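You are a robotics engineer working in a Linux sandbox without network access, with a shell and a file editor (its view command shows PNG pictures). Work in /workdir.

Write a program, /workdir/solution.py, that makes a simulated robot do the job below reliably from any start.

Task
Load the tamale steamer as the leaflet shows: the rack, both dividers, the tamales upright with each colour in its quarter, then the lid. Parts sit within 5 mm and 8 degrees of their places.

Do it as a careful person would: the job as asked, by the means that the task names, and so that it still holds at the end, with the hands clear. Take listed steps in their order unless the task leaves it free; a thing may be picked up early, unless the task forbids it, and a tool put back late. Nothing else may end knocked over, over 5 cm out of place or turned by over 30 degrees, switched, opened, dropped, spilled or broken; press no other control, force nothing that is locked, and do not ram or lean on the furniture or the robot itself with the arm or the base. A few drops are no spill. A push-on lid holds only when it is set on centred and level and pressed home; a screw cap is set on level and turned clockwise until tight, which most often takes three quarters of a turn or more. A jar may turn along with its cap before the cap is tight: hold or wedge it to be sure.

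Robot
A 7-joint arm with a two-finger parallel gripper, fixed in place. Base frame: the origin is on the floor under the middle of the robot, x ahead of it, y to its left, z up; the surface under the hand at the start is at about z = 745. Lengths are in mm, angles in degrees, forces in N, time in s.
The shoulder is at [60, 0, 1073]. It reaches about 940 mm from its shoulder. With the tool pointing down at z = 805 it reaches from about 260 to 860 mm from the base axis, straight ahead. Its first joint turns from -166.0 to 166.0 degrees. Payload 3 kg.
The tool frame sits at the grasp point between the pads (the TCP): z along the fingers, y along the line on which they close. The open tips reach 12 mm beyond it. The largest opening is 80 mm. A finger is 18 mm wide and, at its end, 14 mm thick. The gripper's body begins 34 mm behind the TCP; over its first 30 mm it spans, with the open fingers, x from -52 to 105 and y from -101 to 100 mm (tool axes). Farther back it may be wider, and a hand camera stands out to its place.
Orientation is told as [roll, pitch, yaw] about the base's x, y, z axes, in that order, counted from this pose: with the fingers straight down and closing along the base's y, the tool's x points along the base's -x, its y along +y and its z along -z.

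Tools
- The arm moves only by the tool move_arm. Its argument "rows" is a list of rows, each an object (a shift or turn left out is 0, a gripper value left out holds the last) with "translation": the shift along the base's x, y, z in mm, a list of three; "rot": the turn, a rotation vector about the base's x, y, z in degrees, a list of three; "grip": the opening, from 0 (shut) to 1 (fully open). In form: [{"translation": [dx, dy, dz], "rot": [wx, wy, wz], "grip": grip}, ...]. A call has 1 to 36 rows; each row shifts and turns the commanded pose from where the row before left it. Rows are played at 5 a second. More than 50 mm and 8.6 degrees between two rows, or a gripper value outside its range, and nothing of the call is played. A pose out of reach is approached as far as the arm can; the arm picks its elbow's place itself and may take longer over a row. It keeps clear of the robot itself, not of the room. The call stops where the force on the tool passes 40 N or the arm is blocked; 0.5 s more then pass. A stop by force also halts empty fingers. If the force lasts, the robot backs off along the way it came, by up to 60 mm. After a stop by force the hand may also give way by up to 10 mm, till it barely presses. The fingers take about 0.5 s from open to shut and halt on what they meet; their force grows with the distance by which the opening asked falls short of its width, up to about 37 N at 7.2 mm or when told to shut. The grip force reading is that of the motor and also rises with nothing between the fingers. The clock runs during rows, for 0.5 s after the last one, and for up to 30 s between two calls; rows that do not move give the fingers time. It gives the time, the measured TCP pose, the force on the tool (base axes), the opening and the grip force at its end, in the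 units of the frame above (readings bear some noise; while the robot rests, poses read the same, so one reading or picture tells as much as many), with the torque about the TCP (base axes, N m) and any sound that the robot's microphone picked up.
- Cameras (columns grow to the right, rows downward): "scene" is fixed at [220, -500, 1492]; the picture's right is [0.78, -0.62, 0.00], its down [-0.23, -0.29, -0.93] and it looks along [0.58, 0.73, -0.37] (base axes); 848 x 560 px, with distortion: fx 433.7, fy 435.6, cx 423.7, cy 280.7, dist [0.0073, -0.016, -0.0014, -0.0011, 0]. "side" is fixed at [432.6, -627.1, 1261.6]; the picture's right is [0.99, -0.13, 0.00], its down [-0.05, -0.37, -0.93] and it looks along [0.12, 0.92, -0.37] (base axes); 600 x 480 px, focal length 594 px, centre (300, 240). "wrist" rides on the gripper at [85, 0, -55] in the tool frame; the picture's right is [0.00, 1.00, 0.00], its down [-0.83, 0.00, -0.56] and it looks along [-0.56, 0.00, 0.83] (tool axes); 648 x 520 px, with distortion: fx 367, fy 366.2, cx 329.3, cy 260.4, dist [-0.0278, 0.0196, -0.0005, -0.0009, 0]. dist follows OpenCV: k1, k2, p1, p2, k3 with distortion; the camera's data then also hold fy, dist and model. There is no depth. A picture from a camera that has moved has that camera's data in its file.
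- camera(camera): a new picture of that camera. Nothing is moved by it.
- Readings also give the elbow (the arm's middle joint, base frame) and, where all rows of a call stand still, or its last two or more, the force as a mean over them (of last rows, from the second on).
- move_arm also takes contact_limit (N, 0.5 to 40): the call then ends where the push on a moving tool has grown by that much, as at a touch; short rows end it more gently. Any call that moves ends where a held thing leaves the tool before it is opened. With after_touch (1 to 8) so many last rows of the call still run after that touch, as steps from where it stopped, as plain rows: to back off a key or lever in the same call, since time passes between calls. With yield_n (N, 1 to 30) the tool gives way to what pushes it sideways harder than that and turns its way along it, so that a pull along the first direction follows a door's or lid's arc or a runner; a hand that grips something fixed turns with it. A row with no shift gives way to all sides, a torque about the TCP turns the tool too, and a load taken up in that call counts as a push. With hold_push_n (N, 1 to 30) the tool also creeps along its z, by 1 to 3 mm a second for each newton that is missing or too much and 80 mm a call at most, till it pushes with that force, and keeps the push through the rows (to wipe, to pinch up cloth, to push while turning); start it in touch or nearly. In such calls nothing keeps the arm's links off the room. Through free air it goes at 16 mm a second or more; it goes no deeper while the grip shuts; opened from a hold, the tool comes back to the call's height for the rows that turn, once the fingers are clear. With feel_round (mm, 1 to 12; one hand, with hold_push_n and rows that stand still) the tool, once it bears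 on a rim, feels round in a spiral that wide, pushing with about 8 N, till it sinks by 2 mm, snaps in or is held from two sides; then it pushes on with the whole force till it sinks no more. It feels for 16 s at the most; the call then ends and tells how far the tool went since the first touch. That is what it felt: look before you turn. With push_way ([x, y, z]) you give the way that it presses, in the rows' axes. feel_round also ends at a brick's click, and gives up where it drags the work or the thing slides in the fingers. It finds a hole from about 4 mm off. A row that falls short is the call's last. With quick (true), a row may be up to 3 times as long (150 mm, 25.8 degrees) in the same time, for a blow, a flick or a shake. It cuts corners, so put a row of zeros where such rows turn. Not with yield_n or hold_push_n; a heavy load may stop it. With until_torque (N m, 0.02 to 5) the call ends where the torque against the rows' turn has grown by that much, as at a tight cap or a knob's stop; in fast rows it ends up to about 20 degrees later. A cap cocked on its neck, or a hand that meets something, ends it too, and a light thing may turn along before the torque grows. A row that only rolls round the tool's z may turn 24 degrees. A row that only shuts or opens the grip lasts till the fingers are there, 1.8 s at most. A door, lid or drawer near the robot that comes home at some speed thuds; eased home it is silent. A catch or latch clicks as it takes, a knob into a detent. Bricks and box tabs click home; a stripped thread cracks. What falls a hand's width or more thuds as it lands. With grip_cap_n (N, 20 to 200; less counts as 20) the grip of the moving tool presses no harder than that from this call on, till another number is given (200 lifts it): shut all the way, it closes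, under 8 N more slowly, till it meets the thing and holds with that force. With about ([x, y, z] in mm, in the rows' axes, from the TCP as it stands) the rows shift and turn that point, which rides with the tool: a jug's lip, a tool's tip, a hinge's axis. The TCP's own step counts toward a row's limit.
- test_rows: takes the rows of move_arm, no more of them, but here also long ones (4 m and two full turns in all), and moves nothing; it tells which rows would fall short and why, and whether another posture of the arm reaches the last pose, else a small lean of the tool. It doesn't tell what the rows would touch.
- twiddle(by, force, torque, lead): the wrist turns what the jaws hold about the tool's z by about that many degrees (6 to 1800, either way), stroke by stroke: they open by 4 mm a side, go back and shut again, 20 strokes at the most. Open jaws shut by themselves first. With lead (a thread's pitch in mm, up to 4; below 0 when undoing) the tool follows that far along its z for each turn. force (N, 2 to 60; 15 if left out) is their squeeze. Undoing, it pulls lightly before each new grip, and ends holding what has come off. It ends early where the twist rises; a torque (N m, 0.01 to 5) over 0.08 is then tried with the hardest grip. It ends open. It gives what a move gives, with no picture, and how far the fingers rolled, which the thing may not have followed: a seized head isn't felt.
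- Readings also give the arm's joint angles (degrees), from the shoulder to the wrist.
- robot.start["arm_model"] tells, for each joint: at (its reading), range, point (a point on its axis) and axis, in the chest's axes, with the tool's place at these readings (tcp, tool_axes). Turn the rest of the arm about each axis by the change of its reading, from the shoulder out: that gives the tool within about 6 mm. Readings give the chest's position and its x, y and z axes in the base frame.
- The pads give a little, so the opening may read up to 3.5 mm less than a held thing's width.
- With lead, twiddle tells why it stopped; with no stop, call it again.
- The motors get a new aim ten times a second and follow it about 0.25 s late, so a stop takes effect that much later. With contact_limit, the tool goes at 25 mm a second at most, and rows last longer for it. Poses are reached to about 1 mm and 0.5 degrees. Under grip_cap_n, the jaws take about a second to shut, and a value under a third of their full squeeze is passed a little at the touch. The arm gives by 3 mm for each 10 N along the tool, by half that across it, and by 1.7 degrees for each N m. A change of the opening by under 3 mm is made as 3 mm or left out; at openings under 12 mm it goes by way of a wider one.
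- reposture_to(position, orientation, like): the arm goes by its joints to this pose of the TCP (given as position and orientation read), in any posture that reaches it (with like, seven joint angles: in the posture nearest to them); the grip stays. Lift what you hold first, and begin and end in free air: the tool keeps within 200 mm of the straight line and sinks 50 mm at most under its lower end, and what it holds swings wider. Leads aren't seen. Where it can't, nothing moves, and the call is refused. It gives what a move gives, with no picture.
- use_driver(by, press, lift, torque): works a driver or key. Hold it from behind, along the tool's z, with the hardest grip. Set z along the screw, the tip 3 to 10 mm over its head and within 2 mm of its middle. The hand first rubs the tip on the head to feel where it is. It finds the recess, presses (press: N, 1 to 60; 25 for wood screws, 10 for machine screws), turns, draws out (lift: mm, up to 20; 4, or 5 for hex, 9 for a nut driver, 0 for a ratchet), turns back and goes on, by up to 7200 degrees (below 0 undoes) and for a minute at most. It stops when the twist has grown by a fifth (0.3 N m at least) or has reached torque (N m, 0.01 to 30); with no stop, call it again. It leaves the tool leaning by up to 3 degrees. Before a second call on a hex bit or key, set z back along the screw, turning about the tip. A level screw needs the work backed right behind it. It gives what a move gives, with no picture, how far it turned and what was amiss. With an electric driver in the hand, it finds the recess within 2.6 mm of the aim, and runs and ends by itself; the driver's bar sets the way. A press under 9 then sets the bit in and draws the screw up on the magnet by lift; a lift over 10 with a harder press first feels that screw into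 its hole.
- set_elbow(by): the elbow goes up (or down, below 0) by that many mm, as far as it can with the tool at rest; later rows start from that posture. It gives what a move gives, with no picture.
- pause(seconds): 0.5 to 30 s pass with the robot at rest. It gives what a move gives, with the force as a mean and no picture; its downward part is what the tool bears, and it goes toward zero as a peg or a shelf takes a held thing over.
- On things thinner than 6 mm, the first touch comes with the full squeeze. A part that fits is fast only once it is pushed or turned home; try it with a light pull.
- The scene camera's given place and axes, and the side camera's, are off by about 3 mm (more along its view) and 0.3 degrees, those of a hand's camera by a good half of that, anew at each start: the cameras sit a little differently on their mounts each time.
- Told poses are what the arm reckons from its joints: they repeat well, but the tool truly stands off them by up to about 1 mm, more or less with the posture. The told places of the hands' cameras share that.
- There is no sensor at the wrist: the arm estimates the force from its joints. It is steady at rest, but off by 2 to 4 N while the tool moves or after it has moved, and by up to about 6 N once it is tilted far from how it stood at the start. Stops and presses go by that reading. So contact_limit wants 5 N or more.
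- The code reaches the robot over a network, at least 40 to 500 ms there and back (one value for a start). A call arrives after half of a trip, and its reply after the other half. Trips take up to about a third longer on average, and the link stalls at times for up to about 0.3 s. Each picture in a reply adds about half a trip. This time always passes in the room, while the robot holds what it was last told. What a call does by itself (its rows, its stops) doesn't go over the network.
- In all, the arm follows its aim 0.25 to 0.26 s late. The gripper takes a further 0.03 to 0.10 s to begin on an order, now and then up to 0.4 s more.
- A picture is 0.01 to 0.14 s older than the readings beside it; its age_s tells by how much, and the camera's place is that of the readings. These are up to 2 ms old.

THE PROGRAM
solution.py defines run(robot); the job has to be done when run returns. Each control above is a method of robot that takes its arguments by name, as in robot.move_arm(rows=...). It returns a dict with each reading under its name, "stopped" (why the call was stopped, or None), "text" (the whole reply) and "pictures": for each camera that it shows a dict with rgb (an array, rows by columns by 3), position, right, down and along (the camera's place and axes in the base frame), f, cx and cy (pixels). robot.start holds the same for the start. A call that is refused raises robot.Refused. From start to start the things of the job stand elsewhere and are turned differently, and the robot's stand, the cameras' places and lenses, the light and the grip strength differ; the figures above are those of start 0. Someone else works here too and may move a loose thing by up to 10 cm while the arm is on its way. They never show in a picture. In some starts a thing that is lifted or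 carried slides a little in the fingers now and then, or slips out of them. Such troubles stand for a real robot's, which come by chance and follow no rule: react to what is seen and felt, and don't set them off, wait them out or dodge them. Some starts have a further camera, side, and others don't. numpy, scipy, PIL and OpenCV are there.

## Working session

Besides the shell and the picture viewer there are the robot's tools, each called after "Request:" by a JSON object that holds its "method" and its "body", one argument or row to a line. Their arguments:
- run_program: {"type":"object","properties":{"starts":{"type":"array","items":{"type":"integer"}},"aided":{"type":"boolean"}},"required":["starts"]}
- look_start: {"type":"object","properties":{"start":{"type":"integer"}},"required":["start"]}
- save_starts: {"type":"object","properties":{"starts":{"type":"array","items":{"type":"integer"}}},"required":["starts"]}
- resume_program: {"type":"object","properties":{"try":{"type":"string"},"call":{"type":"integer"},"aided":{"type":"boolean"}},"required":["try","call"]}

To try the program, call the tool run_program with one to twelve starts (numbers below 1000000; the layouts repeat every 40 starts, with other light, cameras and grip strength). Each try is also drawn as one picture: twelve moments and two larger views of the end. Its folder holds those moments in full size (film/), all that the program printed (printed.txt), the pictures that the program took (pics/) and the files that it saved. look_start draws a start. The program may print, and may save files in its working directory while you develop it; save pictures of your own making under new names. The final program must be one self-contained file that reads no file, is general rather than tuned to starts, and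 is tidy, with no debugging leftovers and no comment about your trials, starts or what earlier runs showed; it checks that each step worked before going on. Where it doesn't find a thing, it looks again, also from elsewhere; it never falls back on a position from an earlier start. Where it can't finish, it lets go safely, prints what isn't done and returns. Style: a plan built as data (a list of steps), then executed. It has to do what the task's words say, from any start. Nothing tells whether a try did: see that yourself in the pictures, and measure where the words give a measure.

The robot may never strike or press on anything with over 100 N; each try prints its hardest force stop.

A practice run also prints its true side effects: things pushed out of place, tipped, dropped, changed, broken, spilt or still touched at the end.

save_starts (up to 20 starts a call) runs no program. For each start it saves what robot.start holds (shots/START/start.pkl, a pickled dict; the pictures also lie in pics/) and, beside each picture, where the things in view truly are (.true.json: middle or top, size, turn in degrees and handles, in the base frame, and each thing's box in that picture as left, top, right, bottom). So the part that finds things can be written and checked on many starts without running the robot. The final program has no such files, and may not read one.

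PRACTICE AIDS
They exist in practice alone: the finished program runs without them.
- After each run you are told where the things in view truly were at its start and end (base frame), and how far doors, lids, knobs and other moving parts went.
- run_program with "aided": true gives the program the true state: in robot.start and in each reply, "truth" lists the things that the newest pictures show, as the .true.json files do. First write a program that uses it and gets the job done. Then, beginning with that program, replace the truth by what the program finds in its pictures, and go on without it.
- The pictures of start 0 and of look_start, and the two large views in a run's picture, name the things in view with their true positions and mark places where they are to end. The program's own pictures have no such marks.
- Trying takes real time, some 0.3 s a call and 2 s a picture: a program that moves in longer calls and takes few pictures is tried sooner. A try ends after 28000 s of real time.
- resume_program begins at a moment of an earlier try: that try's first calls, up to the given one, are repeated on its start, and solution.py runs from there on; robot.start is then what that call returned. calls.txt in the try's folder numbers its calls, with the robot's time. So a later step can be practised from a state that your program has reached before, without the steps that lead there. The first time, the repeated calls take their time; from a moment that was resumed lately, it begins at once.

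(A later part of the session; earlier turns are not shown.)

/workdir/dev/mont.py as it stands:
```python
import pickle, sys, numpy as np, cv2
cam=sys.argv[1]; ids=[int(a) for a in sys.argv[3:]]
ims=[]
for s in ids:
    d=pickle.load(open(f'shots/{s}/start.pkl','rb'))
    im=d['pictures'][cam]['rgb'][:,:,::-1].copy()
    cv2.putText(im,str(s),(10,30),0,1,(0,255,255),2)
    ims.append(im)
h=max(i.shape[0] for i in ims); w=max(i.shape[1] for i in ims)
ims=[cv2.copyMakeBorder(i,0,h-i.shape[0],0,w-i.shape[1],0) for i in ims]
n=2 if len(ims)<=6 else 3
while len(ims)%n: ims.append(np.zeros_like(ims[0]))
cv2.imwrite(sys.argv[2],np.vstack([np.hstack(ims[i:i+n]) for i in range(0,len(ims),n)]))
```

View /workdir/dev/m1.png

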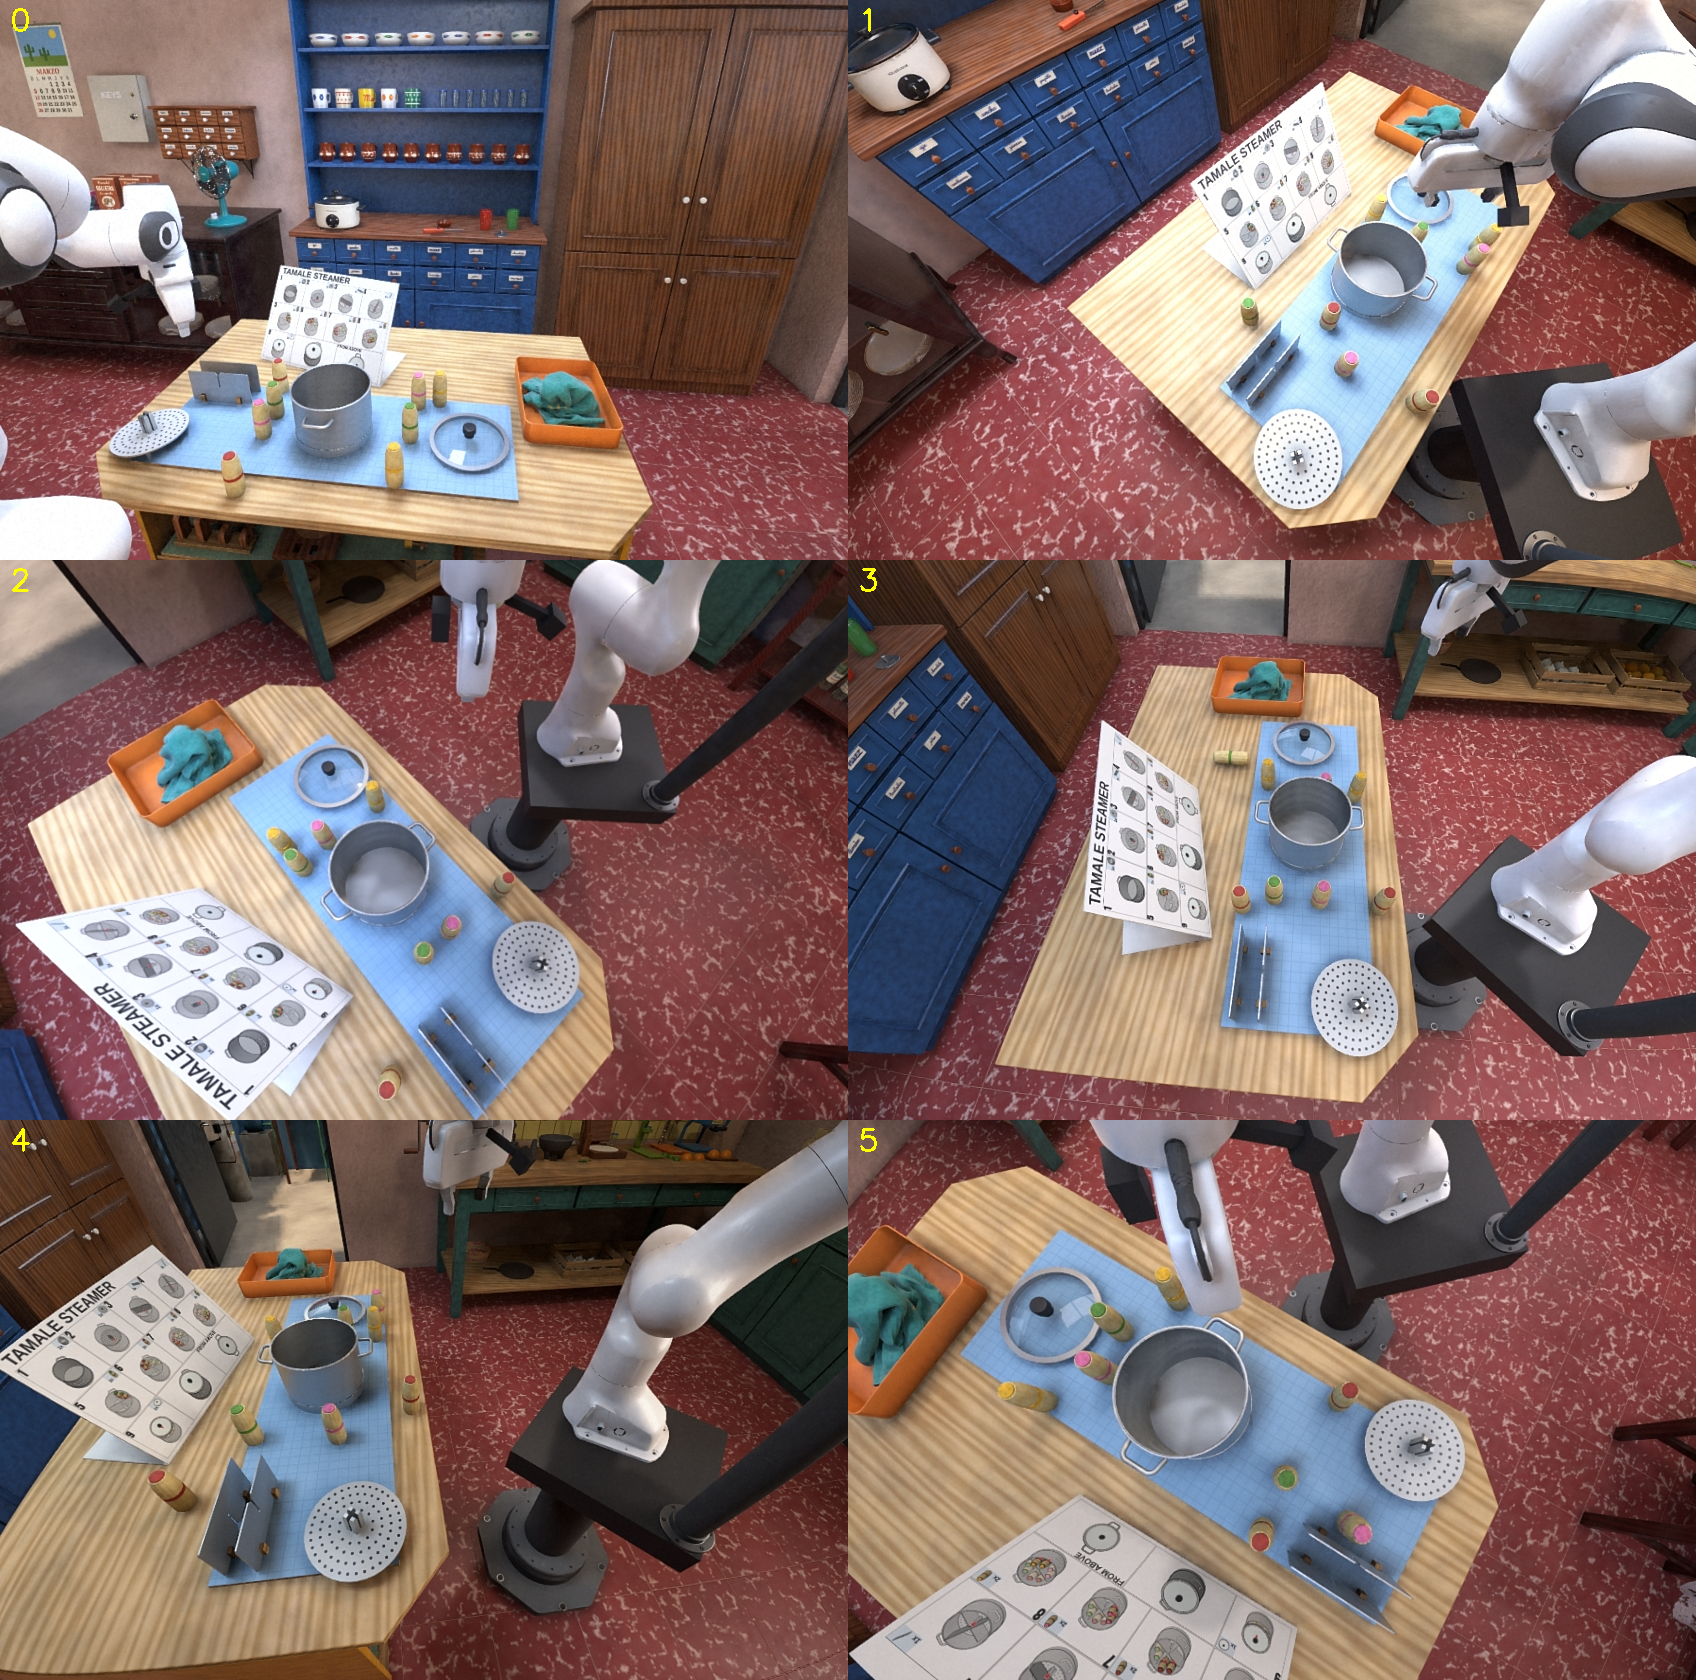

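View /workdir/dev/m2.png

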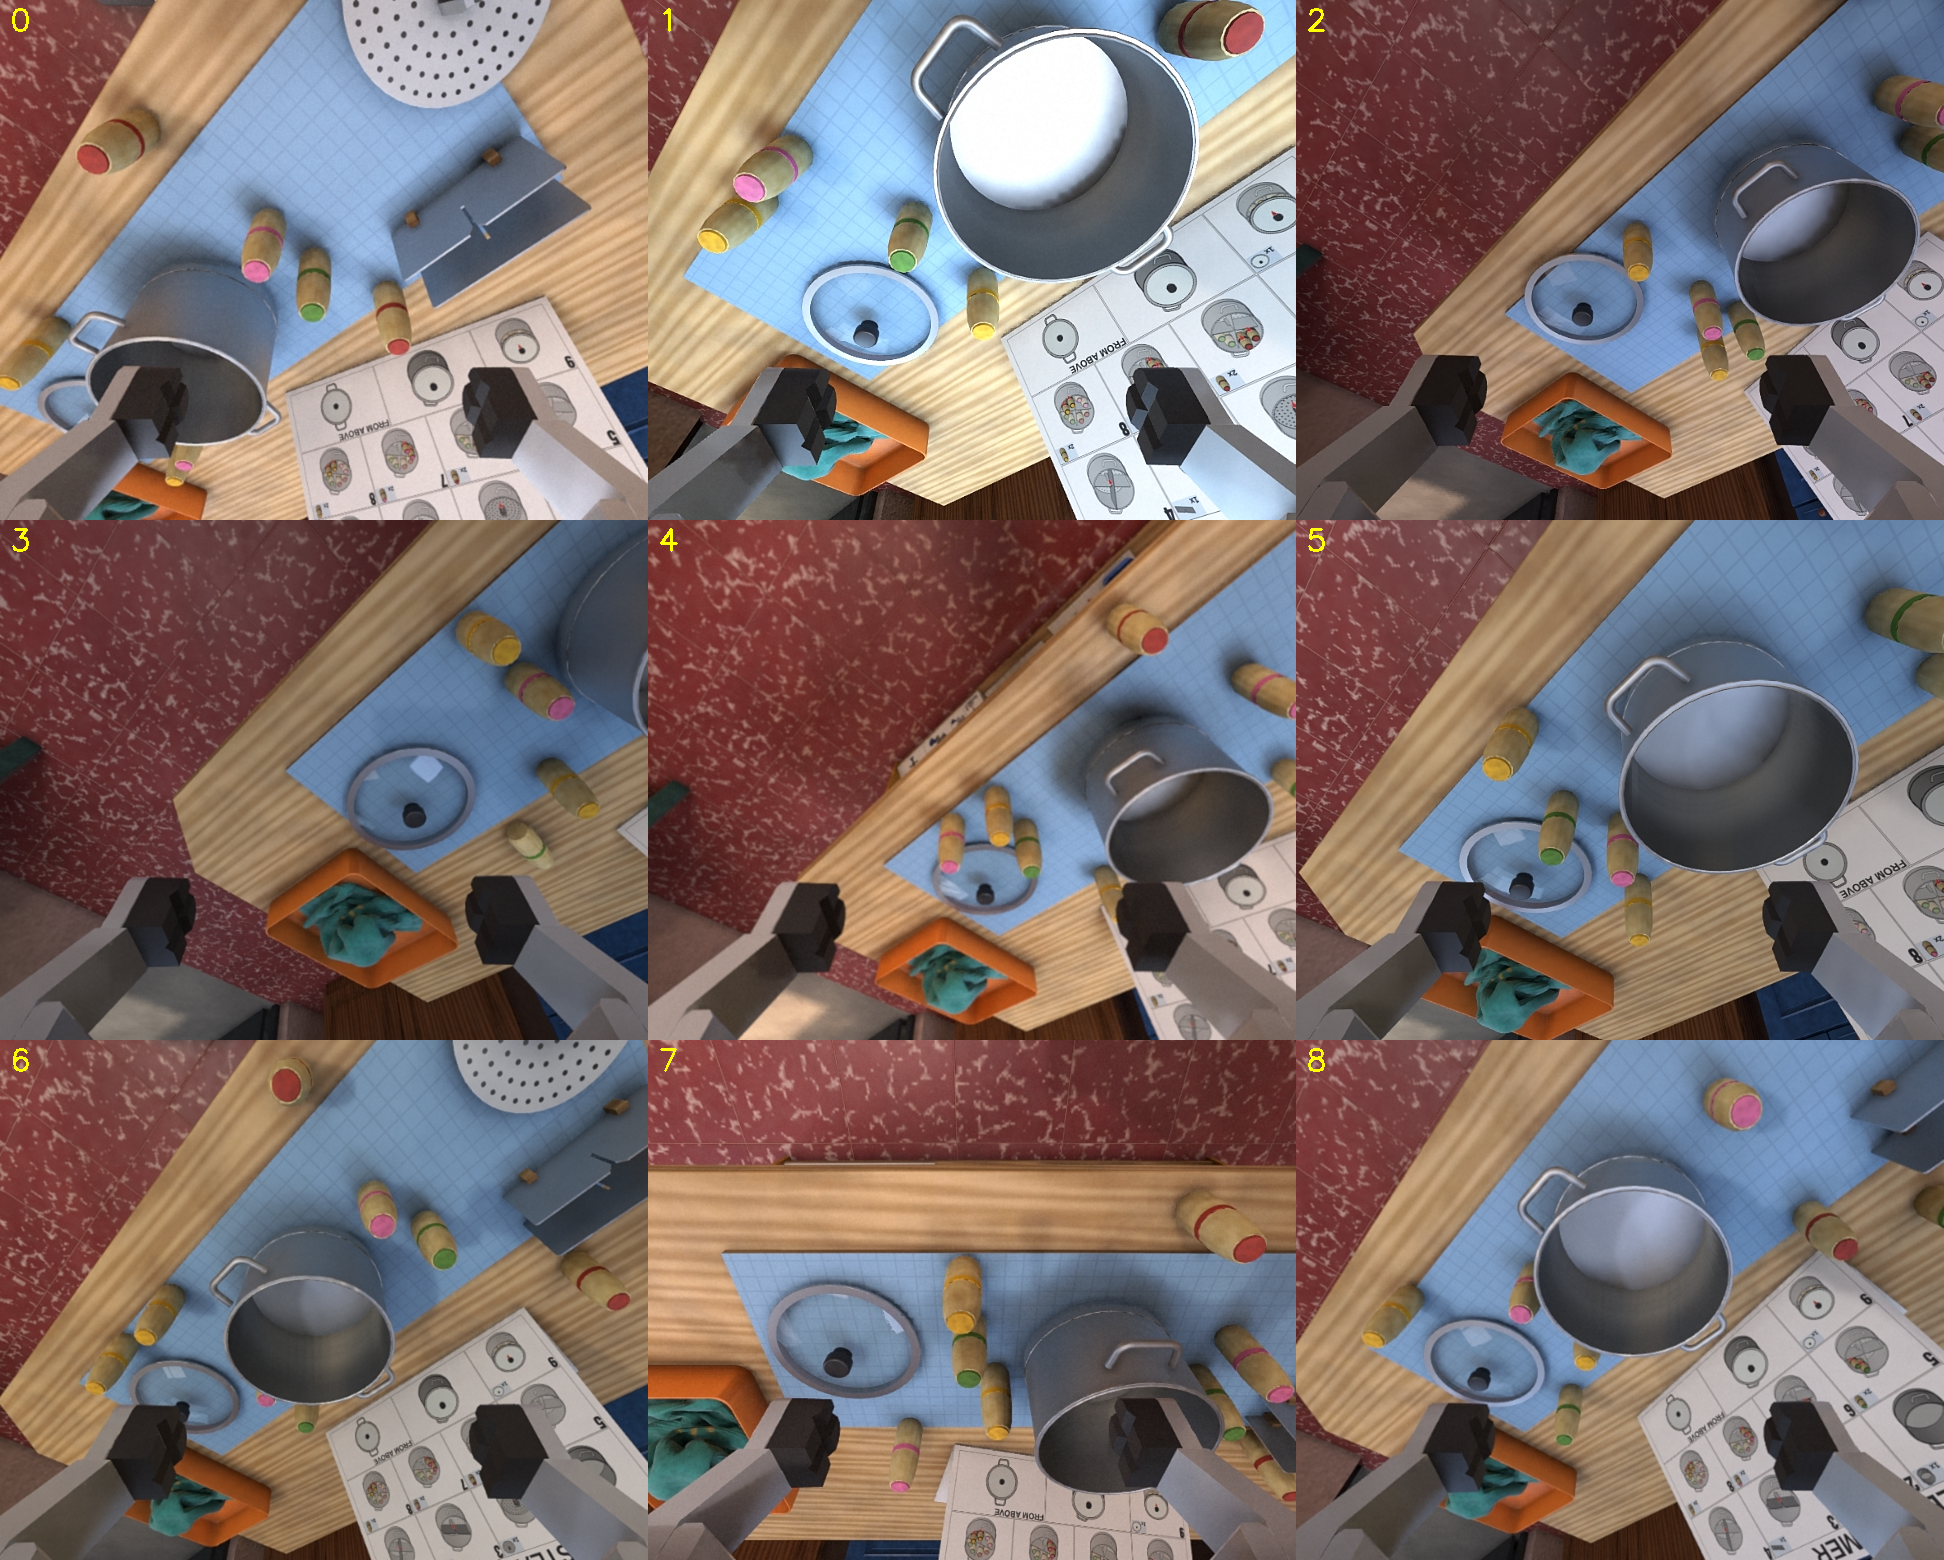

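```bash
cd /workdir; cat > dev/summ2.py <<'E'
import pickle, json, numpy as np
def things(s):
    out=[]
    for c in ['scene','side','wrist']:
        try: T=json.load(open(f'shots/{s}/pics/000_{c}.true.json'))['things']
        except: continue
        for t in T:
            if not any(o['name']==t['name'] and np.allclose(o['centre'],t['centre'],atol=2) for o in out): out.append(t)
    return out
if __name__=='__main__':
  for s in range(40):
    T=things(s)
    g=lambda n:[t for t in T if n in t['name']]
    ld=g('lower')[0]; a=np.radians(ld['yaw']); R=np.array([[np.cos(a),np.sin(a)],[-np.sin(a),np.cos(a)]])
    o=np.array(ld['centre'][:2])+R.T@np.array([335,-75])
    L=lambda t:tuple(int(x) for x in np.round(R@(np.array(t['centre'][:2])-o)))
    Y=lambda t:int((t['yaw']-ld['yaw']+180)%360-180)
    far=max(np.hypot(t['centre'][0]-60,t['centre'][1]) for t in T if 'leaf' not in t['name'])
    print(s,'yaw',int(ld['yaw']),'o',o.round().astype(int),'pot',L(g('pot')[0]),Y(g('pot')[0]),'rack',L(g('rack')[0]),g('rack')[0]['tilt'],'lid',L(g('lid')[0]),g('lid')[0]['tilt'],'up',L(g('upper')[0]),Y(g('upper')[0]),'leaf',[(L(t),Y(t)) for t in g('leaf')],'far',int(far),
      'n',len(g('frozen')),'odd',[(t['name'].split()[1],L(t),t['tilt'],t['foot_top_z']) for t in g('frozen') if t['tilt']>0])
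E
python3 dev/summ2.py
```

```text
0 yaw -46 o [576 297] pot (1, 2) 0 rack (-429, -75) 5 lid (326, 5) 0 up (-335, 125) 0 leaf [] far 813 n 8 odd []
1 yaw -45 o [393 336] pot (-21, 34) 3 rack (-428, -58) 5 lid (307, 68) 0 up (-335, 124) 0 leaf [((7, 333), -1)] far 726 n 8 odd []
2 yaw -45 o [499 442] pot (0, 0) 0 rack (-326, -114) 0 lid (310, -78) 0 up (-335, 124) 0 leaf [] far 887 n 8 odd []
3 yaw -45 o [499 300] pot (0, 0) 0 rack (-375, -107) 5 lid (338, 14) 0 up (-336, 125) 0 leaf [] far 827 n 8 odd [('green', (255, 226), 90, [737.0, 791.0])]
4 yaw -45 o [605 336] pot (0, 0) 0 rack (-370, -83) 0 lid (325, -1) 0 up (-335, 124) 0 leaf [] far 869 n 8 odd []
5 yaw -45 o [499 371] pot (0, 0) 0 rack (-351, -127) 5 lid (325, -1) 0 up (-335, 124) 0 leaf [] far 760 n 8 odd []
6 yaw -45 o [534 336] pot (0, 0) 0 rack (-369, -61) 0 lid (325, 0) 0 up (-334, 125) 0 leaf [] far 823 n 8 odd []
7 yaw -90 o [615 -40] pot (0, 0) 0 rack (-383, -110) 5 lid (317, -22) 0 up (-335, 125) 0 leaf [] far 782 n 8 odd []
8 yaw -45 o [463 265] pot (0, 0) 0 rack (-334, -115) 0 lid (325, 0) 0 up (-334, 125) 0 leaf [] far 729 n 8 odd [('red', (-155, -209), 90, [736.0, 791.0])]
9 yaw -135 o [ 336 -534] pot (20, 28) -178 rack (-343, -93) 0 lid (325, 0) 0 up (-335, 124) 0 leaf [] far 805 n 8 odd []
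10 yaw -45 o [605 406] pot (0, 0) 0 rack (-327, -131) 5 lid (340, -40) 0 up (-336, 125) 0 leaf [] far 903 n 8 odd []
11 yaw -45 o [534 406] pot (-37, -78) 177 rack (-402, -74) 0 lid (329, -18) 0 up (-335, 126) 0 leaf [] far 821 n 8 odd []
12 yaw -45 o [570 300] pot (-31, -45) -1 rack (-382, -60) 0 lid (324, 0) 0 up (-336, 125) 0 leaf [] far 824 n 8 odd []
13 yaw -45 o [463 407] pot (0, 0) 0 rack (-389, -132) 5 lid (331, -106) 0 up (-334, 125) 0 leaf [] far 836 n 8 odd []
14 yaw -45 o [501 301] pot (0, 3) 0 rack (-395, -50) 0 lid (325, 4) 0 up (-336, 125) 0 leaf [] far 691 n 8 odd []
15 yaw -45 o [499 300] pot (0, 0) 0 rack (-419, -70) 5 lid (324, 0) 0 up (-336, 125) 0 leaf [] far 748 n 8 odd []
16 yaw -44 o [430 300] pot (0, -1) 0 rack (-351, -113) 5 lid (325, -2) 0 up (-336, 125) 0 leaf [] far 659 n 8 odd [('red', (-184, -221), 90, [740.0, 787.0])]
17 yaw -45 o [499 230] pot (0, 0) 0 rack (-373, -147) 5 lid (327, 105) 0 up (-335, 124) 0 leaf [] far 747 n 8 odd []
18 yaw -44 o [467 417] pot (0, -2) 0 rack (-328, -111) 0 lid (324, -6) 0 up (-334, 124) 0 leaf [] far 843 n 8 odd [('yellow', (173, -224), 90, [740.0, 787.0])]
19 yaw -45 o [463 336] pot (0, 0) 0 rack (-390, -98) 5 lid (324, -106) 0 up (-334, 125) 0 leaf [] far 760 n 8 odd []
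20 yaw -46 o [492 312] pot (2, -42) -15 rack (-369, -146) 4 lid (341, -53) 0 up (-334, 125) 0 leaf [] far 814 n 8 odd [('red', (-195, -216), 90, [739.0, 789.0]), ('yellow', (257, 216), 90, [740.0, 787.0])]
21 yaw -45 o [428 300] pot (0, 0) 0 rack (-366, -47) 0 lid (325, 1) 0 up (-336, 125) 0 leaf [((35, 310), 3)] far 677 n 8 odd []
22 yaw -45 o [570 371] pot (-1, -1) 0 rack (-399, -37) 5 lid (325, -1) 0 up (-335, 124) 0 leaf [] far 794 n 8 odd [('red', (-247, -220), 90, [737.0, 791.0]), ('yellow', (209, -222), 90, [743.0, 785.0])]
23 yaw -45 o [534 336] pot (-5, -52) -179 rack (-389, -74) 0 lid (328, -108) 0 up (-335, 124) 0 leaf [] far 774 n 8 odd []
24 yaw -46 o [538 327] pot (1, 2) 0 rack (-334, -55) 0 lid (326, 4) 0 up (-335, 125) 0 leaf [] far 804 n 8 odd [('red', (-135, -221), 90, [736.0, 791.0])]
25 yaw -90 o [565 -90] pot (0, 0) 0 rack (-337, -152) 5 lid (346, 21) 0 up (-335, 125) 0 leaf [] far 683 n 8 odd []
26 yaw -45 o [428 371] pot (-12, 2) 11 rack (-355, -116) 0 lid (330, 31) 0 up (-335, 124) 0 leaf [] far 824 n 8 odd []
27 yaw -45 o [534 406] pot (0, 0) 0 rack (-337, -91) 0 lid (322, -81) 0 up (-335, 126) 0 leaf [] far 893 n 8 odd []
28 yaw -45 o [569 371] pot (7, -38) -8 rack (-325, -124) 5 lid (329, -100) 0 up (-335, 126) 0 leaf [] far 885 n 8 odd []
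29 yaw -44 o [471 406] pot (36, -66) -180 rack (-338, -150) 5 lid (325, 1) 0 up (-336, 125) 0 leaf [] far 859 n 8 odd []
30 yaw -90 o [ 565 -140] pot (-32, 4) -180 rack (-365, -80) 0 lid (325, 0) 0 up (-335, 125) 0 leaf [] far 708 n 8 odd []
31 yaw -45 o [463 336] pot (0, 0) 0 rack (-358, -132) 5 lid (300, 41) 0 up (-334, 125) 0 leaf [] far 708 n 8 odd [('yellow', (243, -211), 90, [736.0, 791.0])]
32 yaw -45 o [578 370] pot (0, 0) 0 rack (-375, -60) 0 lid (325, 1) 0 up (-335, 124) 0 leaf [] far 883 n 8 odd []
33 yaw -45 o [534 336] pot (0, 0) 0 rack (-430, -30) 5 lid (340, 93) 0 up (-334, 125) 0 leaf [] far 796 n 8 odd []
34 yaw -45 o [570 371] pot (-1, -1) 0 rack (-377, -114) 5 lid (325, -1) 0 up (-335, 124) 0 leaf [] far 845 n 8 odd []
35 yaw -45 o [499 371] pot (0, -31) 173 rack (-413, -72) 5 lid (325, -1) 0 up (-335, 124) 0 leaf [] far 850 n 8 odd [('yellow', (254, 223), 90, [740.0, 787.0])]
36 yaw -90 o [515  10] pot (-12, -39) -172 rack (-372, -129) 5 lid (348, -29) 0 up (-335, 125) 0 leaf [] far 674 n 8 odd [('yellow', (207, -221), 90, [740.0, 787.0])]
37 yaw -90 o [ 615 -140] pot (0, 0) 0 rack (-432, -77) 5 lid (325, 0) 0 up (-335, 125) 0 leaf [] far 741 n 8 odd []
38 yaw -45 o [428 300] pot (0, 0) 0 rack (-388, -60) 0 lid (313, -107) 0 up (-336, 125) 0 leaf [] far 724 n 8 odd []
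39 yaw -89 o [ 623 -200] pot (-8, -66) -163 rack (-355, -70) 0 lid (322, 35) 0 up (-334, 125) 0 leaf [] far 797 n 8 odd []
```

Request:
{"method": "look_start", "body": {
  "start": 3
}}

```text
time_s: 0.0
position: [503.9, -47.9, 1130.3]
orientation: [0.0, 0.0, 0.0]
force: [0.0, 0.0, 0.0]
torque: [0.0, 0.0, 0.0]
finger_gap: 79.9
gripper_force: 0.1
joint angles: [-4.1, -19.8, -1.8, 130.9, -0.7, 69.0, -5.6]
elbow: [30.0, -0.9, 1398.0]
chest position: [0.0, -0.0, 1072.9]
chest axes: [[1.0, -0.0002, 0.0], [0.0002, 1.0, 0.0], [0.0, 0.0, 1.0]]
pictures: runs/003_start3/pics/000_scene.png, runs/003_start3/pics/000_wrist.png, runs/003_start3/pics/000_side.png
```

View /workdir/runs/003_start3/pics/000_scene.png

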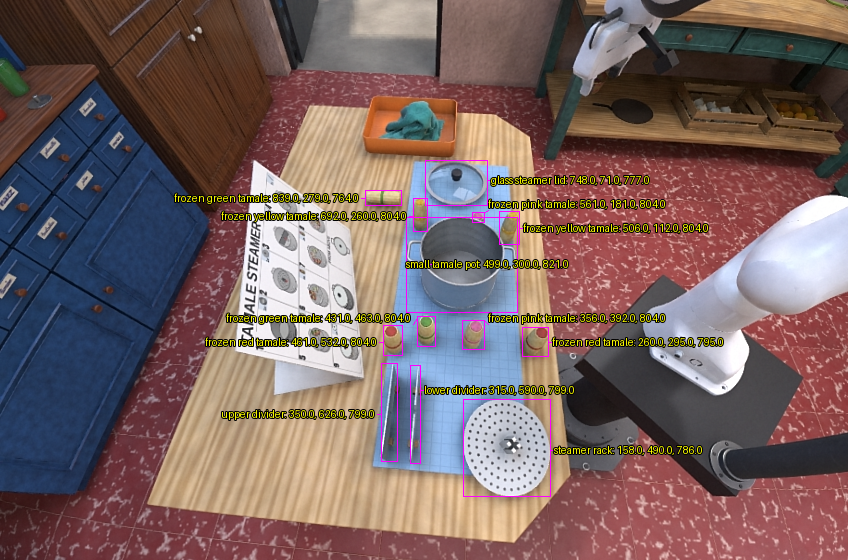

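```bash
cd /workdir; python3 dev/mont.py side dev/m1.png 3 8 20 22 21 29
```

```text
(no output)
```

View /workdir/dev/m1.png

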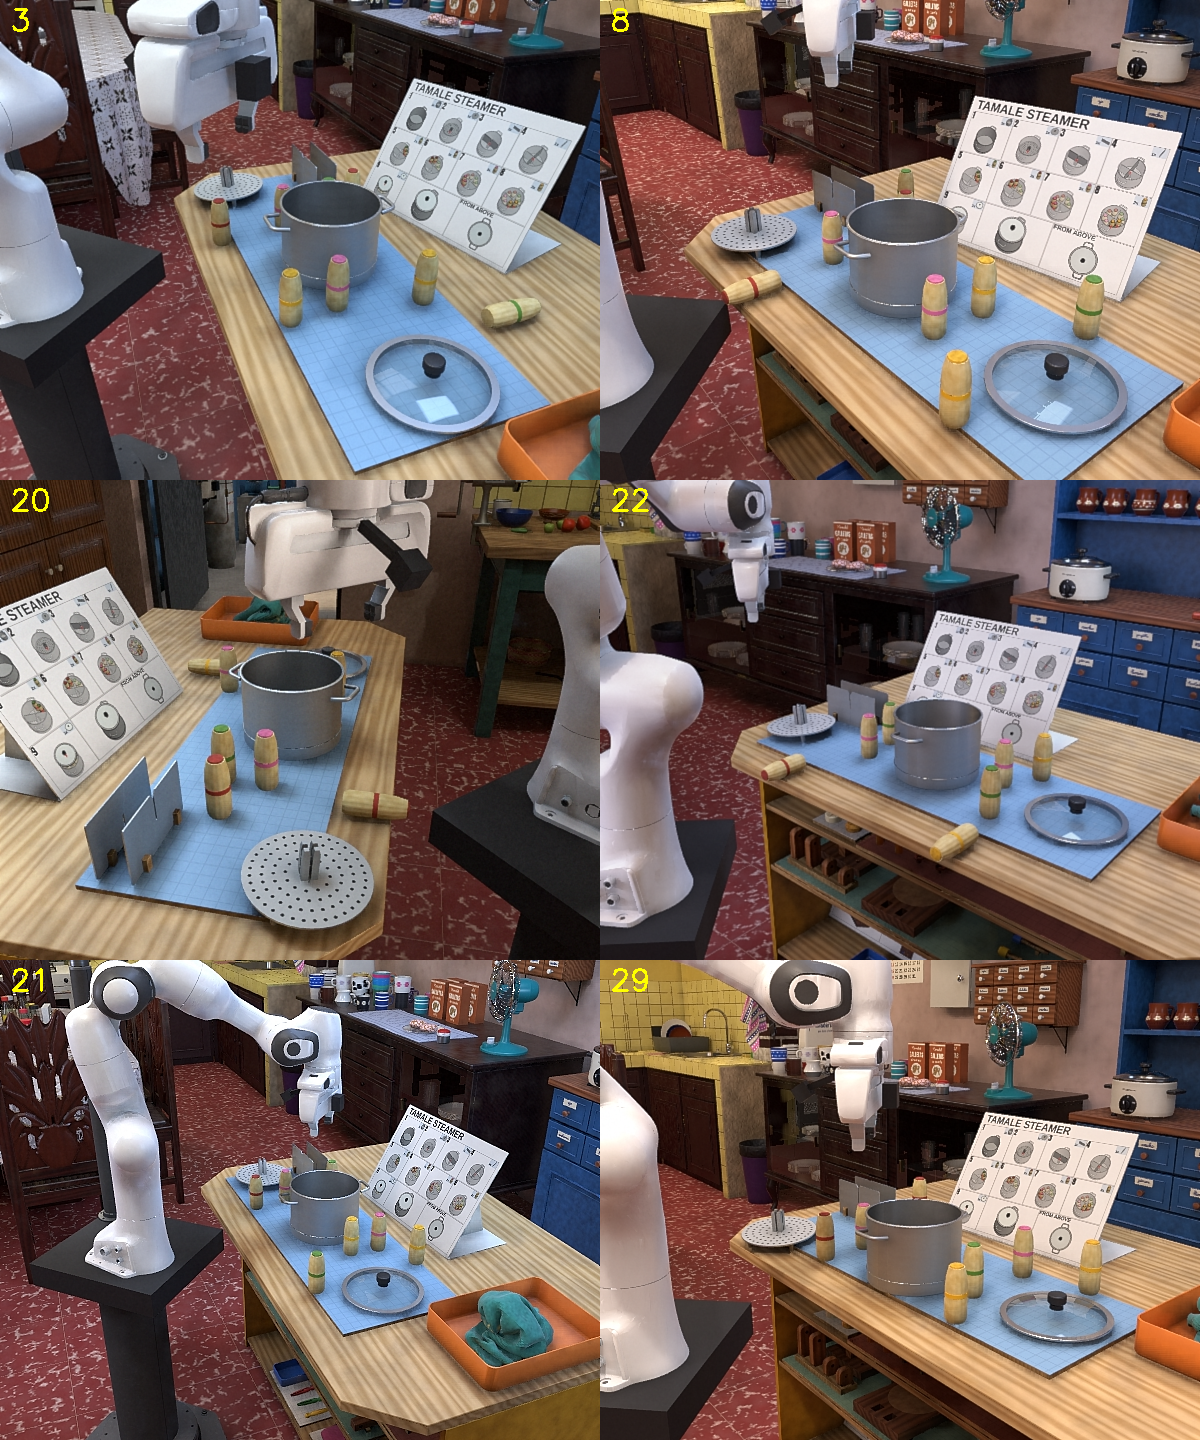

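```bash
cd /workdir; cat > dev/base.py <<'E'
import numpy as np, cv2, pickle
from scipy.spatial.transform import Rotation as Rot
R0=np.diag([-1.,1,-1])
CAM_P=np.array([85.,0,-55])
def Rz(a): return Rot.from_euler('z',a,degrees=True).as_matrix()
def Ry(a): return Rot.from_euler('y',a,degrees=True).as_matrix()
def Rx(a): return Rot.from_euler('x',a,degrees=True).as_matrix()
def toolR(o): return Rot.from_euler('xyz',o,degrees=True).as_matrix()@R0
class Arm:
    def __init__(s,robot):
        s.r=robot; s.last=robot.start
        s.p=np.array(robot.start['position'],float); s.R=toolR(robot.start['orientation'])
    def rows(s,p,R,step=45,rstep=8,grip=None):
        d=np.array(p,float)-s.p; w=Rot.from_matrix(R@s.R.T).as_rotvec(degrees=True)
        n=int(max(1,np.ceil(np.linalg.norm(d)/step),np.ceil(np.linalg.norm(w)/rstep)))
        row={'translation':(d/n).tolist(),'rot':(w/n).tolist()}
        if grip is not None: row['grip']=grip
        return [dict(row) for _ in range(n)]
    def go(s,p,R=None,step=45,rstep=8,grip=None,**kw):
        R=s.R if R is None else R
        rows=s.rows(p,R,step,rstep,grip)
        for i in range(0,len(rows),36):
            s.last=s.r.move_arm(rows=rows[i:i+36],**kw)
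            if s.last['stopped']: break
        s.p=np.array(s.last['position'],float); s.R=toolR(s.last['orientation'])
        return s.last
    def look(s,target,yaw,pitch,dist):
        # camera looks at target; pitch = depression angle
        R=Rz(yaw)@Ry(-(55.73-pitch))@R0
        along=R@np.array([-0.563,0,0.8264])
        c=np.array(target)-dist*along
        return s.go(c-R@CAM_P,R)
E
cat > solution.py <<'E'
import sys; sys.path.insert(0,'/workdir/dev')
from base import *
def run(robot):
    T=robot.start['truth']; print(type(T), len(T))
    T=T if isinstance(T,list) else T['things']
    g=lambda n:[t for t in T if n in t['name']]
    ld=g('lower')[0]; B=Rz(ld['yaw']); o=np.array(ld['centre'])+B@[335,-75,0]; o[2]=0
    W=lambda u,v,z:o+B@[u,v,z]
    a=Arm(robot); y=ld['yaw']+90
    def shot():
        r=robot.camera(camera='wrist'); print(r['position'],r['orientation'],r['joint angles'])
    a.go([a.p[0],a.p[1],1150])
    r=a.look(W(20,310,880),y,35,330); print(r['text'], list(r['pictures'])); shot()
    for u in (-110,20,150):
        a.look(W(u,310,870),y,40,190); shot()
    a.go(a.p+[0,0,100])
    a.look(W(0,0,850),y,85,280); shot()
    c=np.array(g('rack')[0]['centre'])
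    a.look(c,y+30,85,260); shot()
    a.look(c,y+30,55,190); shot()
    a.go(a.p+[0,0,100])
    a.look(W(-335,100,800),y,55,260); shot()
    a.look(W(-335,100,800),y+60,55,260); shot()
E
```

```text
(no output)
```

Request:
{"method": "run_program", "body": {
  "starts": [21],
  "aided": true
}}

```text
start 21: the program crashed; ended at 4 s after 3 calls; force stops 0; side effects: none; picture: runs/004_start21/film.png
truly, at the start (base frame, mm): small tamale pot middle [428.0, 300.0, 821.0], turned -45.0 degrees; steamer rack middle [136.0, 526.0, 790.0], turned -144.0 degrees; lower divider middle [244.0, 590.0, 799.0], turned -45.0 degrees; upper divider middle [279.0, 626.0, 799.0], turned -45.0 degrees; frozen green tamale middle [362.0, 536.0, 804.0], turned 135.0 degrees; frozen green tamale middle [515.0, 20.0, 804.0], turned -134.0 degrees; frozen red tamale middle [201.0, 349.0, 804.0], turned 2.0 degrees; frozen red tamale middle [394.0, 466.0, 804.0], turned -124.0 degrees; frozen pink tamale middle [590.0, 258.0, 804.0], turned 164.0 degrees; frozen pink tamale middle [262.0, 419.0, 804.0], turned 47.0 degrees; frozen yellow tamale middle [534.0, 210.0, 804.0], turned -164.0 degrees; frozen yellow tamale middle [697.0, 231.0, 804.0], turned 66.0 degrees; glass steamer lid middle [658.0, 71.0, 777.0], turned -45.0 degrees; blue board middle [428.0, 300.0, 760.0], turned -45.0 degrees; steamer leaflet middle [672.0, 495.0, 878.0], turned -42.0 degrees
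truly, at the end (base frame, mm): small tamale pot middle [428.0, 300.0, 821.0], turned -45.0 degrees; steamer rack middle [136.0, 526.0, 790.0], turned -144.0 degrees; lower divider middle [244.0, 590.0, 799.0], turned -45.0 degrees; upper divider middle [279.0, 626.0, 799.0], turned -45.0 degrees; frozen green tamale middle [362.0, 536.0, 804.0], turned 135.0 degrees; frozen green tamale middle [515.0, 20.0, 804.0], turned -134.0 degrees; frozen red tamale middle [201.0, 349.0, 804.0], turned 2.0 degrees; frozen red tamale middle [394.0, 466.0, 804.0], turned -124.0 degrees; frozen pink tamale middle [590.0, 258.0, 804.0], turned 164.0 degrees; frozen pink tamale middle [262.0, 419.0, 804.0], turned 47.0 degrees; frozen yellow tamale middle [534.0, 210.0, 804.0], turned -164.0 degrees; frozen yellow tamale middle [697.0, 231.0, 804.0], turned 66.0 degrees; glass steamer lid middle [658.0, 71.0, 777.0], turned -45.0 degrees; steamer leaflet middle [672.0, 495.0, 878.0], turned -42.0 degrees; blue board middle [428.0, 300.0, 760.0], turned -45.0 degrees
<class 'list'> 15
time_s: 3.5
position: [539.9, 384.8, 1048.0]
orientation: [0.1, -20.7, 45.0]
force: [-0.9, 0.2, -0.2]
torque: [-0.18, -0.17, -0.14]
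finger_gap: 80.0
gripper_force: 0.0
joint angles: [40.0, 4.4, -1.6, 123.5, 4.8, 31.6, -10.1]
elbow: [142.9, 67.1, 1382.1]
joints allow a turn about the tool's z of: [130.0, -200.0]
chest position: [0.1, 0.2, 1072.8]
chest axes: [[1.0, 0.0, 0.0], [0.0, 1.0, 0.0], [0.0, 0.0, 1.0]] []
Traceback (most recent call last):
  File "solution.py", line 13, in run
    r=a.look(W(20,310,880),y,35,330); print(r['text'], list(r['pictures'])); shot()
                                                                             ~~~~^^
  File "solution.py", line 11, in shot
    r=robot.camera(camera='wrist'); print(r['position'],r['orientation'],r['joint angles'])
                                          ~^^^^^^^^^^^^
KeyError: 'position'
```

```bash
cd /workdir; sed -i "s/r=robot.camera(camera='wrist'); print(r\['position'\],r\['orientation'\],r\['joint angles'\])/r=robot.camera(camera='wrist'); print(list(r), r['text'])/" solution.py; ls runs/004_start21 runs/004_start21/*; cat runs/004_start21/calls.txt
```

```text
runs/004_start21/calls.txt
runs/004_start21/film.png
runs/004_start21/printed.txt
runs/004_start21/solution.py

runs/004_start21:
calls.txt
film
film.png
pics
printed.txt
solution.py

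runs/004_start21/film:
00_0s.png
01_0s.png
02_0s.png
03_0s.png
04_0s.png
05_0s.png
06_4s.png
07_4s.png
08_4s.png
09_4s.png
10_4s.png
11_4s.png

runs/004_start21/pics:
000_scene.json
000_scene.png
000_side.json
000_side.png
000_wrist.json
000_wrist.png
003_wrist.json
003_wrist.png
1 1.3 s move_arm
2 3.5 s move_arm
3 3.8 s camera
```

Request:
{"method": "run_program", "body": {
  "starts": [21],
  "aided": true
}}

```text
start 21: the program ran to its end; ended at 24 s after 21 calls; force stops 0; side effects: none; picture: runs/005_start21/film.png
truly, at the start (base frame, mm): small tamale pot middle [428.0, 300.0, 821.0], turned -45.0 degrees; steamer rack middle [136.0, 526.0, 790.0], turned -144.0 degrees; lower divider middle [244.0, 590.0, 799.0], turned -45.0 degrees; upper divider middle [279.0, 626.0, 799.0], turned -45.0 degrees; frozen green tamale middle [362.0, 536.0, 804.0], turned 135.0 degrees; frozen green tamale middle [515.0, 20.0, 804.0], turned -134.0 degrees; frozen red tamale middle [201.0, 349.0, 804.0], turned 2.0 degrees; frozen red tamale middle [394.0, 466.0, 804.0], turned -124.0 degrees; frozen pink tamale middle [590.0, 258.0, 804.0], turned 164.0 degrees; frozen pink tamale middle [262.0, 419.0, 804.0], turned 47.0 degrees; frozen yellow tamale middle [534.0, 210.0, 804.0], turned -164.0 degrees; frozen yellow tamale middle [697.0, 231.0, 804.0], turned 66.0 degrees; glass steamer lid middle [658.0, 71.0, 777.0], turned -45.0 degrees; blue board middle [428.0, 300.0, 760.0], turned -45.0 degrees; steamer leaflet middle [672.0, 495.0, 878.0], turned -42.0 degrees
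truly, at the end (base frame, mm): small tamale pot middle [428.0, 300.0, 821.0], turned -45.0 degrees; steamer rack middle [136.0, 526.0, 790.0], turned -144.0 degrees; lower divider middle [244.0, 590.0, 799.0], turned -45.0 degrees; upper divider middle [279.0, 626.0, 799.0], turned -45.0 degrees; frozen green tamale middle [362.0, 536.0, 804.0], turned 135.0 degrees; frozen green tamale middle [515.0, 20.0, 804.0], turned -134.0 degrees; frozen red tamale middle [201.0, 349.0, 804.0], turned 2.0 degrees; frozen red tamale middle [394.0, 466.0, 804.0], turned -124.0 degrees; frozen pink tamale middle [590.0, 258.0, 804.0], turned 164.0 degrees; frozen pink tamale middle [262.0, 419.0, 804.0], turned 47.0 degrees; frozen yellow tamale middle [534.0, 210.0, 804.0], turned -164.0 degrees; frozen yellow tamale middle [697.0, 231.0, 804.0], turned 66.0 degrees; glass steamer lid middle [658.0, 71.0, 777.0], turned -45.0 degrees; blue board middle [428.0, 300.0, 760.0], turned -45.0 degrees; steamer leaflet middle [672.0, 495.0, 878.0], turned -42.0 degrees
<class 'list'> 15
time_s: 3.4
position: [540.0, 383.9, 1048.0]
orientation: [-0.3, -20.6, 45.2]
force: [-1.4, 0.0, -0.1]
torque: [-0.2, -0.24, -0.19]
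finger_gap: 80.0
gripper_force: 0.0
joint angles: [40.1, 4.4, -1.7, 123.5, 4.3, 31.7, -9.9]
elbow: [142.9, 67.1, 1382.1]
joints allow a turn about the tool's z of: [130.0, -200.0]
chest position: [-0.0, 0.1, 1072.8]
chest axes: [[1.0, 0.0, 0.0], [0.0, 1.0, 0.0], [0.0, 0.0, 1.0]] []
['stopped', 'text', 'taken', 'truth', 'pictures'] taken
['stopped', 'text', 'taken', 'truth', 'pictures'] taken
['stopped', 'text', 'taken', 'truth', 'pictures'] taken
['stopped', 'text', 'taken', 'truth', 'pictures'] taken
['stopped', 'text', 'taken', 'truth', 'pictures'] taken
['stopped', 'text', 'taken', 'truth', 'pictures'] taken
['stopped', 'text', 'taken', 'truth', 'pictures'] taken
['stopped', 'text', 'taken', 'truth', 'pictures'] taken
['stopped', 'text', 'taken', 'truth', 'pictures'] taken
```

```bash
cd /workdir; ls runs/005_start21/pics; cat > dev/tile.py <<'E'
import sys, cv2, numpy as np
out=sys.argv[1]; n=int(sys.argv[2]); sc=float(sys.argv[3]); fs=sys.argv[4:]
ims=[cv2.resize(cv2.imread(f),None,fx=sc,fy=sc,interpolation=cv2.INTER_CUBIC if sc>1 else cv2.INTER_AREA) for f in fs]
for i,f in zip(ims,fs): cv2.putText(i,f.split('/')[-1][:-4],(5,18),0,0.55,(0,255,255),2)
h=max(i.shape[0] for i in ims); w=max(i.shape[1] for i in ims)
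ims=[cv2.copyMakeBorder(i,0,h-i.shape[0],0,w-i.shape[1],0) for i in ims]
while len(ims)%n: ims.append(np.zeros_like(ims[0]))
cv2.imwrite(out,np.vstack([np.hstack(ims[i:i+n]) for i in range(0,len(ims),n)]))
E
python3 - <<'E'
import cv2,glob,numpy as np
fs=sorted(glob.glob('/workdir/runs/005_start21/pics/*wrist.png'))[1:]
ims=[cv2.resize(cv2.rotate(cv2.imread(f),cv2.ROTATE_180),None,fx=1.5,fy=1.5,interpolation=cv2.INTER_CUBIC) for f in fs[:4]]
cv2.imwrite('/workdir/dev/m1.png',np.vstack([np.hstack(ims[:2]),np.hstack(ims[2:])]))
ims=[cv2.imread(f) for f in fs[4:]]
ims.append(ims[0]*0)
cv2.imwrite('/workdir/dev/m2.png',np.vstack([np.hstack(ims[:3]),np.hstack(ims[3:])]))
E
```

```text
000_scene.json
000_scene.png
000_side.json
000_side.png
000_wrist.json
000_wrist.png
003_wrist.json
003_wrist.png
006_wrist.json
006_wrist.png
008_wrist.json
008_wrist.png
010_wrist.json
010_wrist.png
014_wrist.json
014_wrist.png
017_wrist.json
017_wrist.png
019_wrist.json
019_wrist.png
023_wrist.json
023_wrist.png
025_wrist.json
025_wrist.png
```

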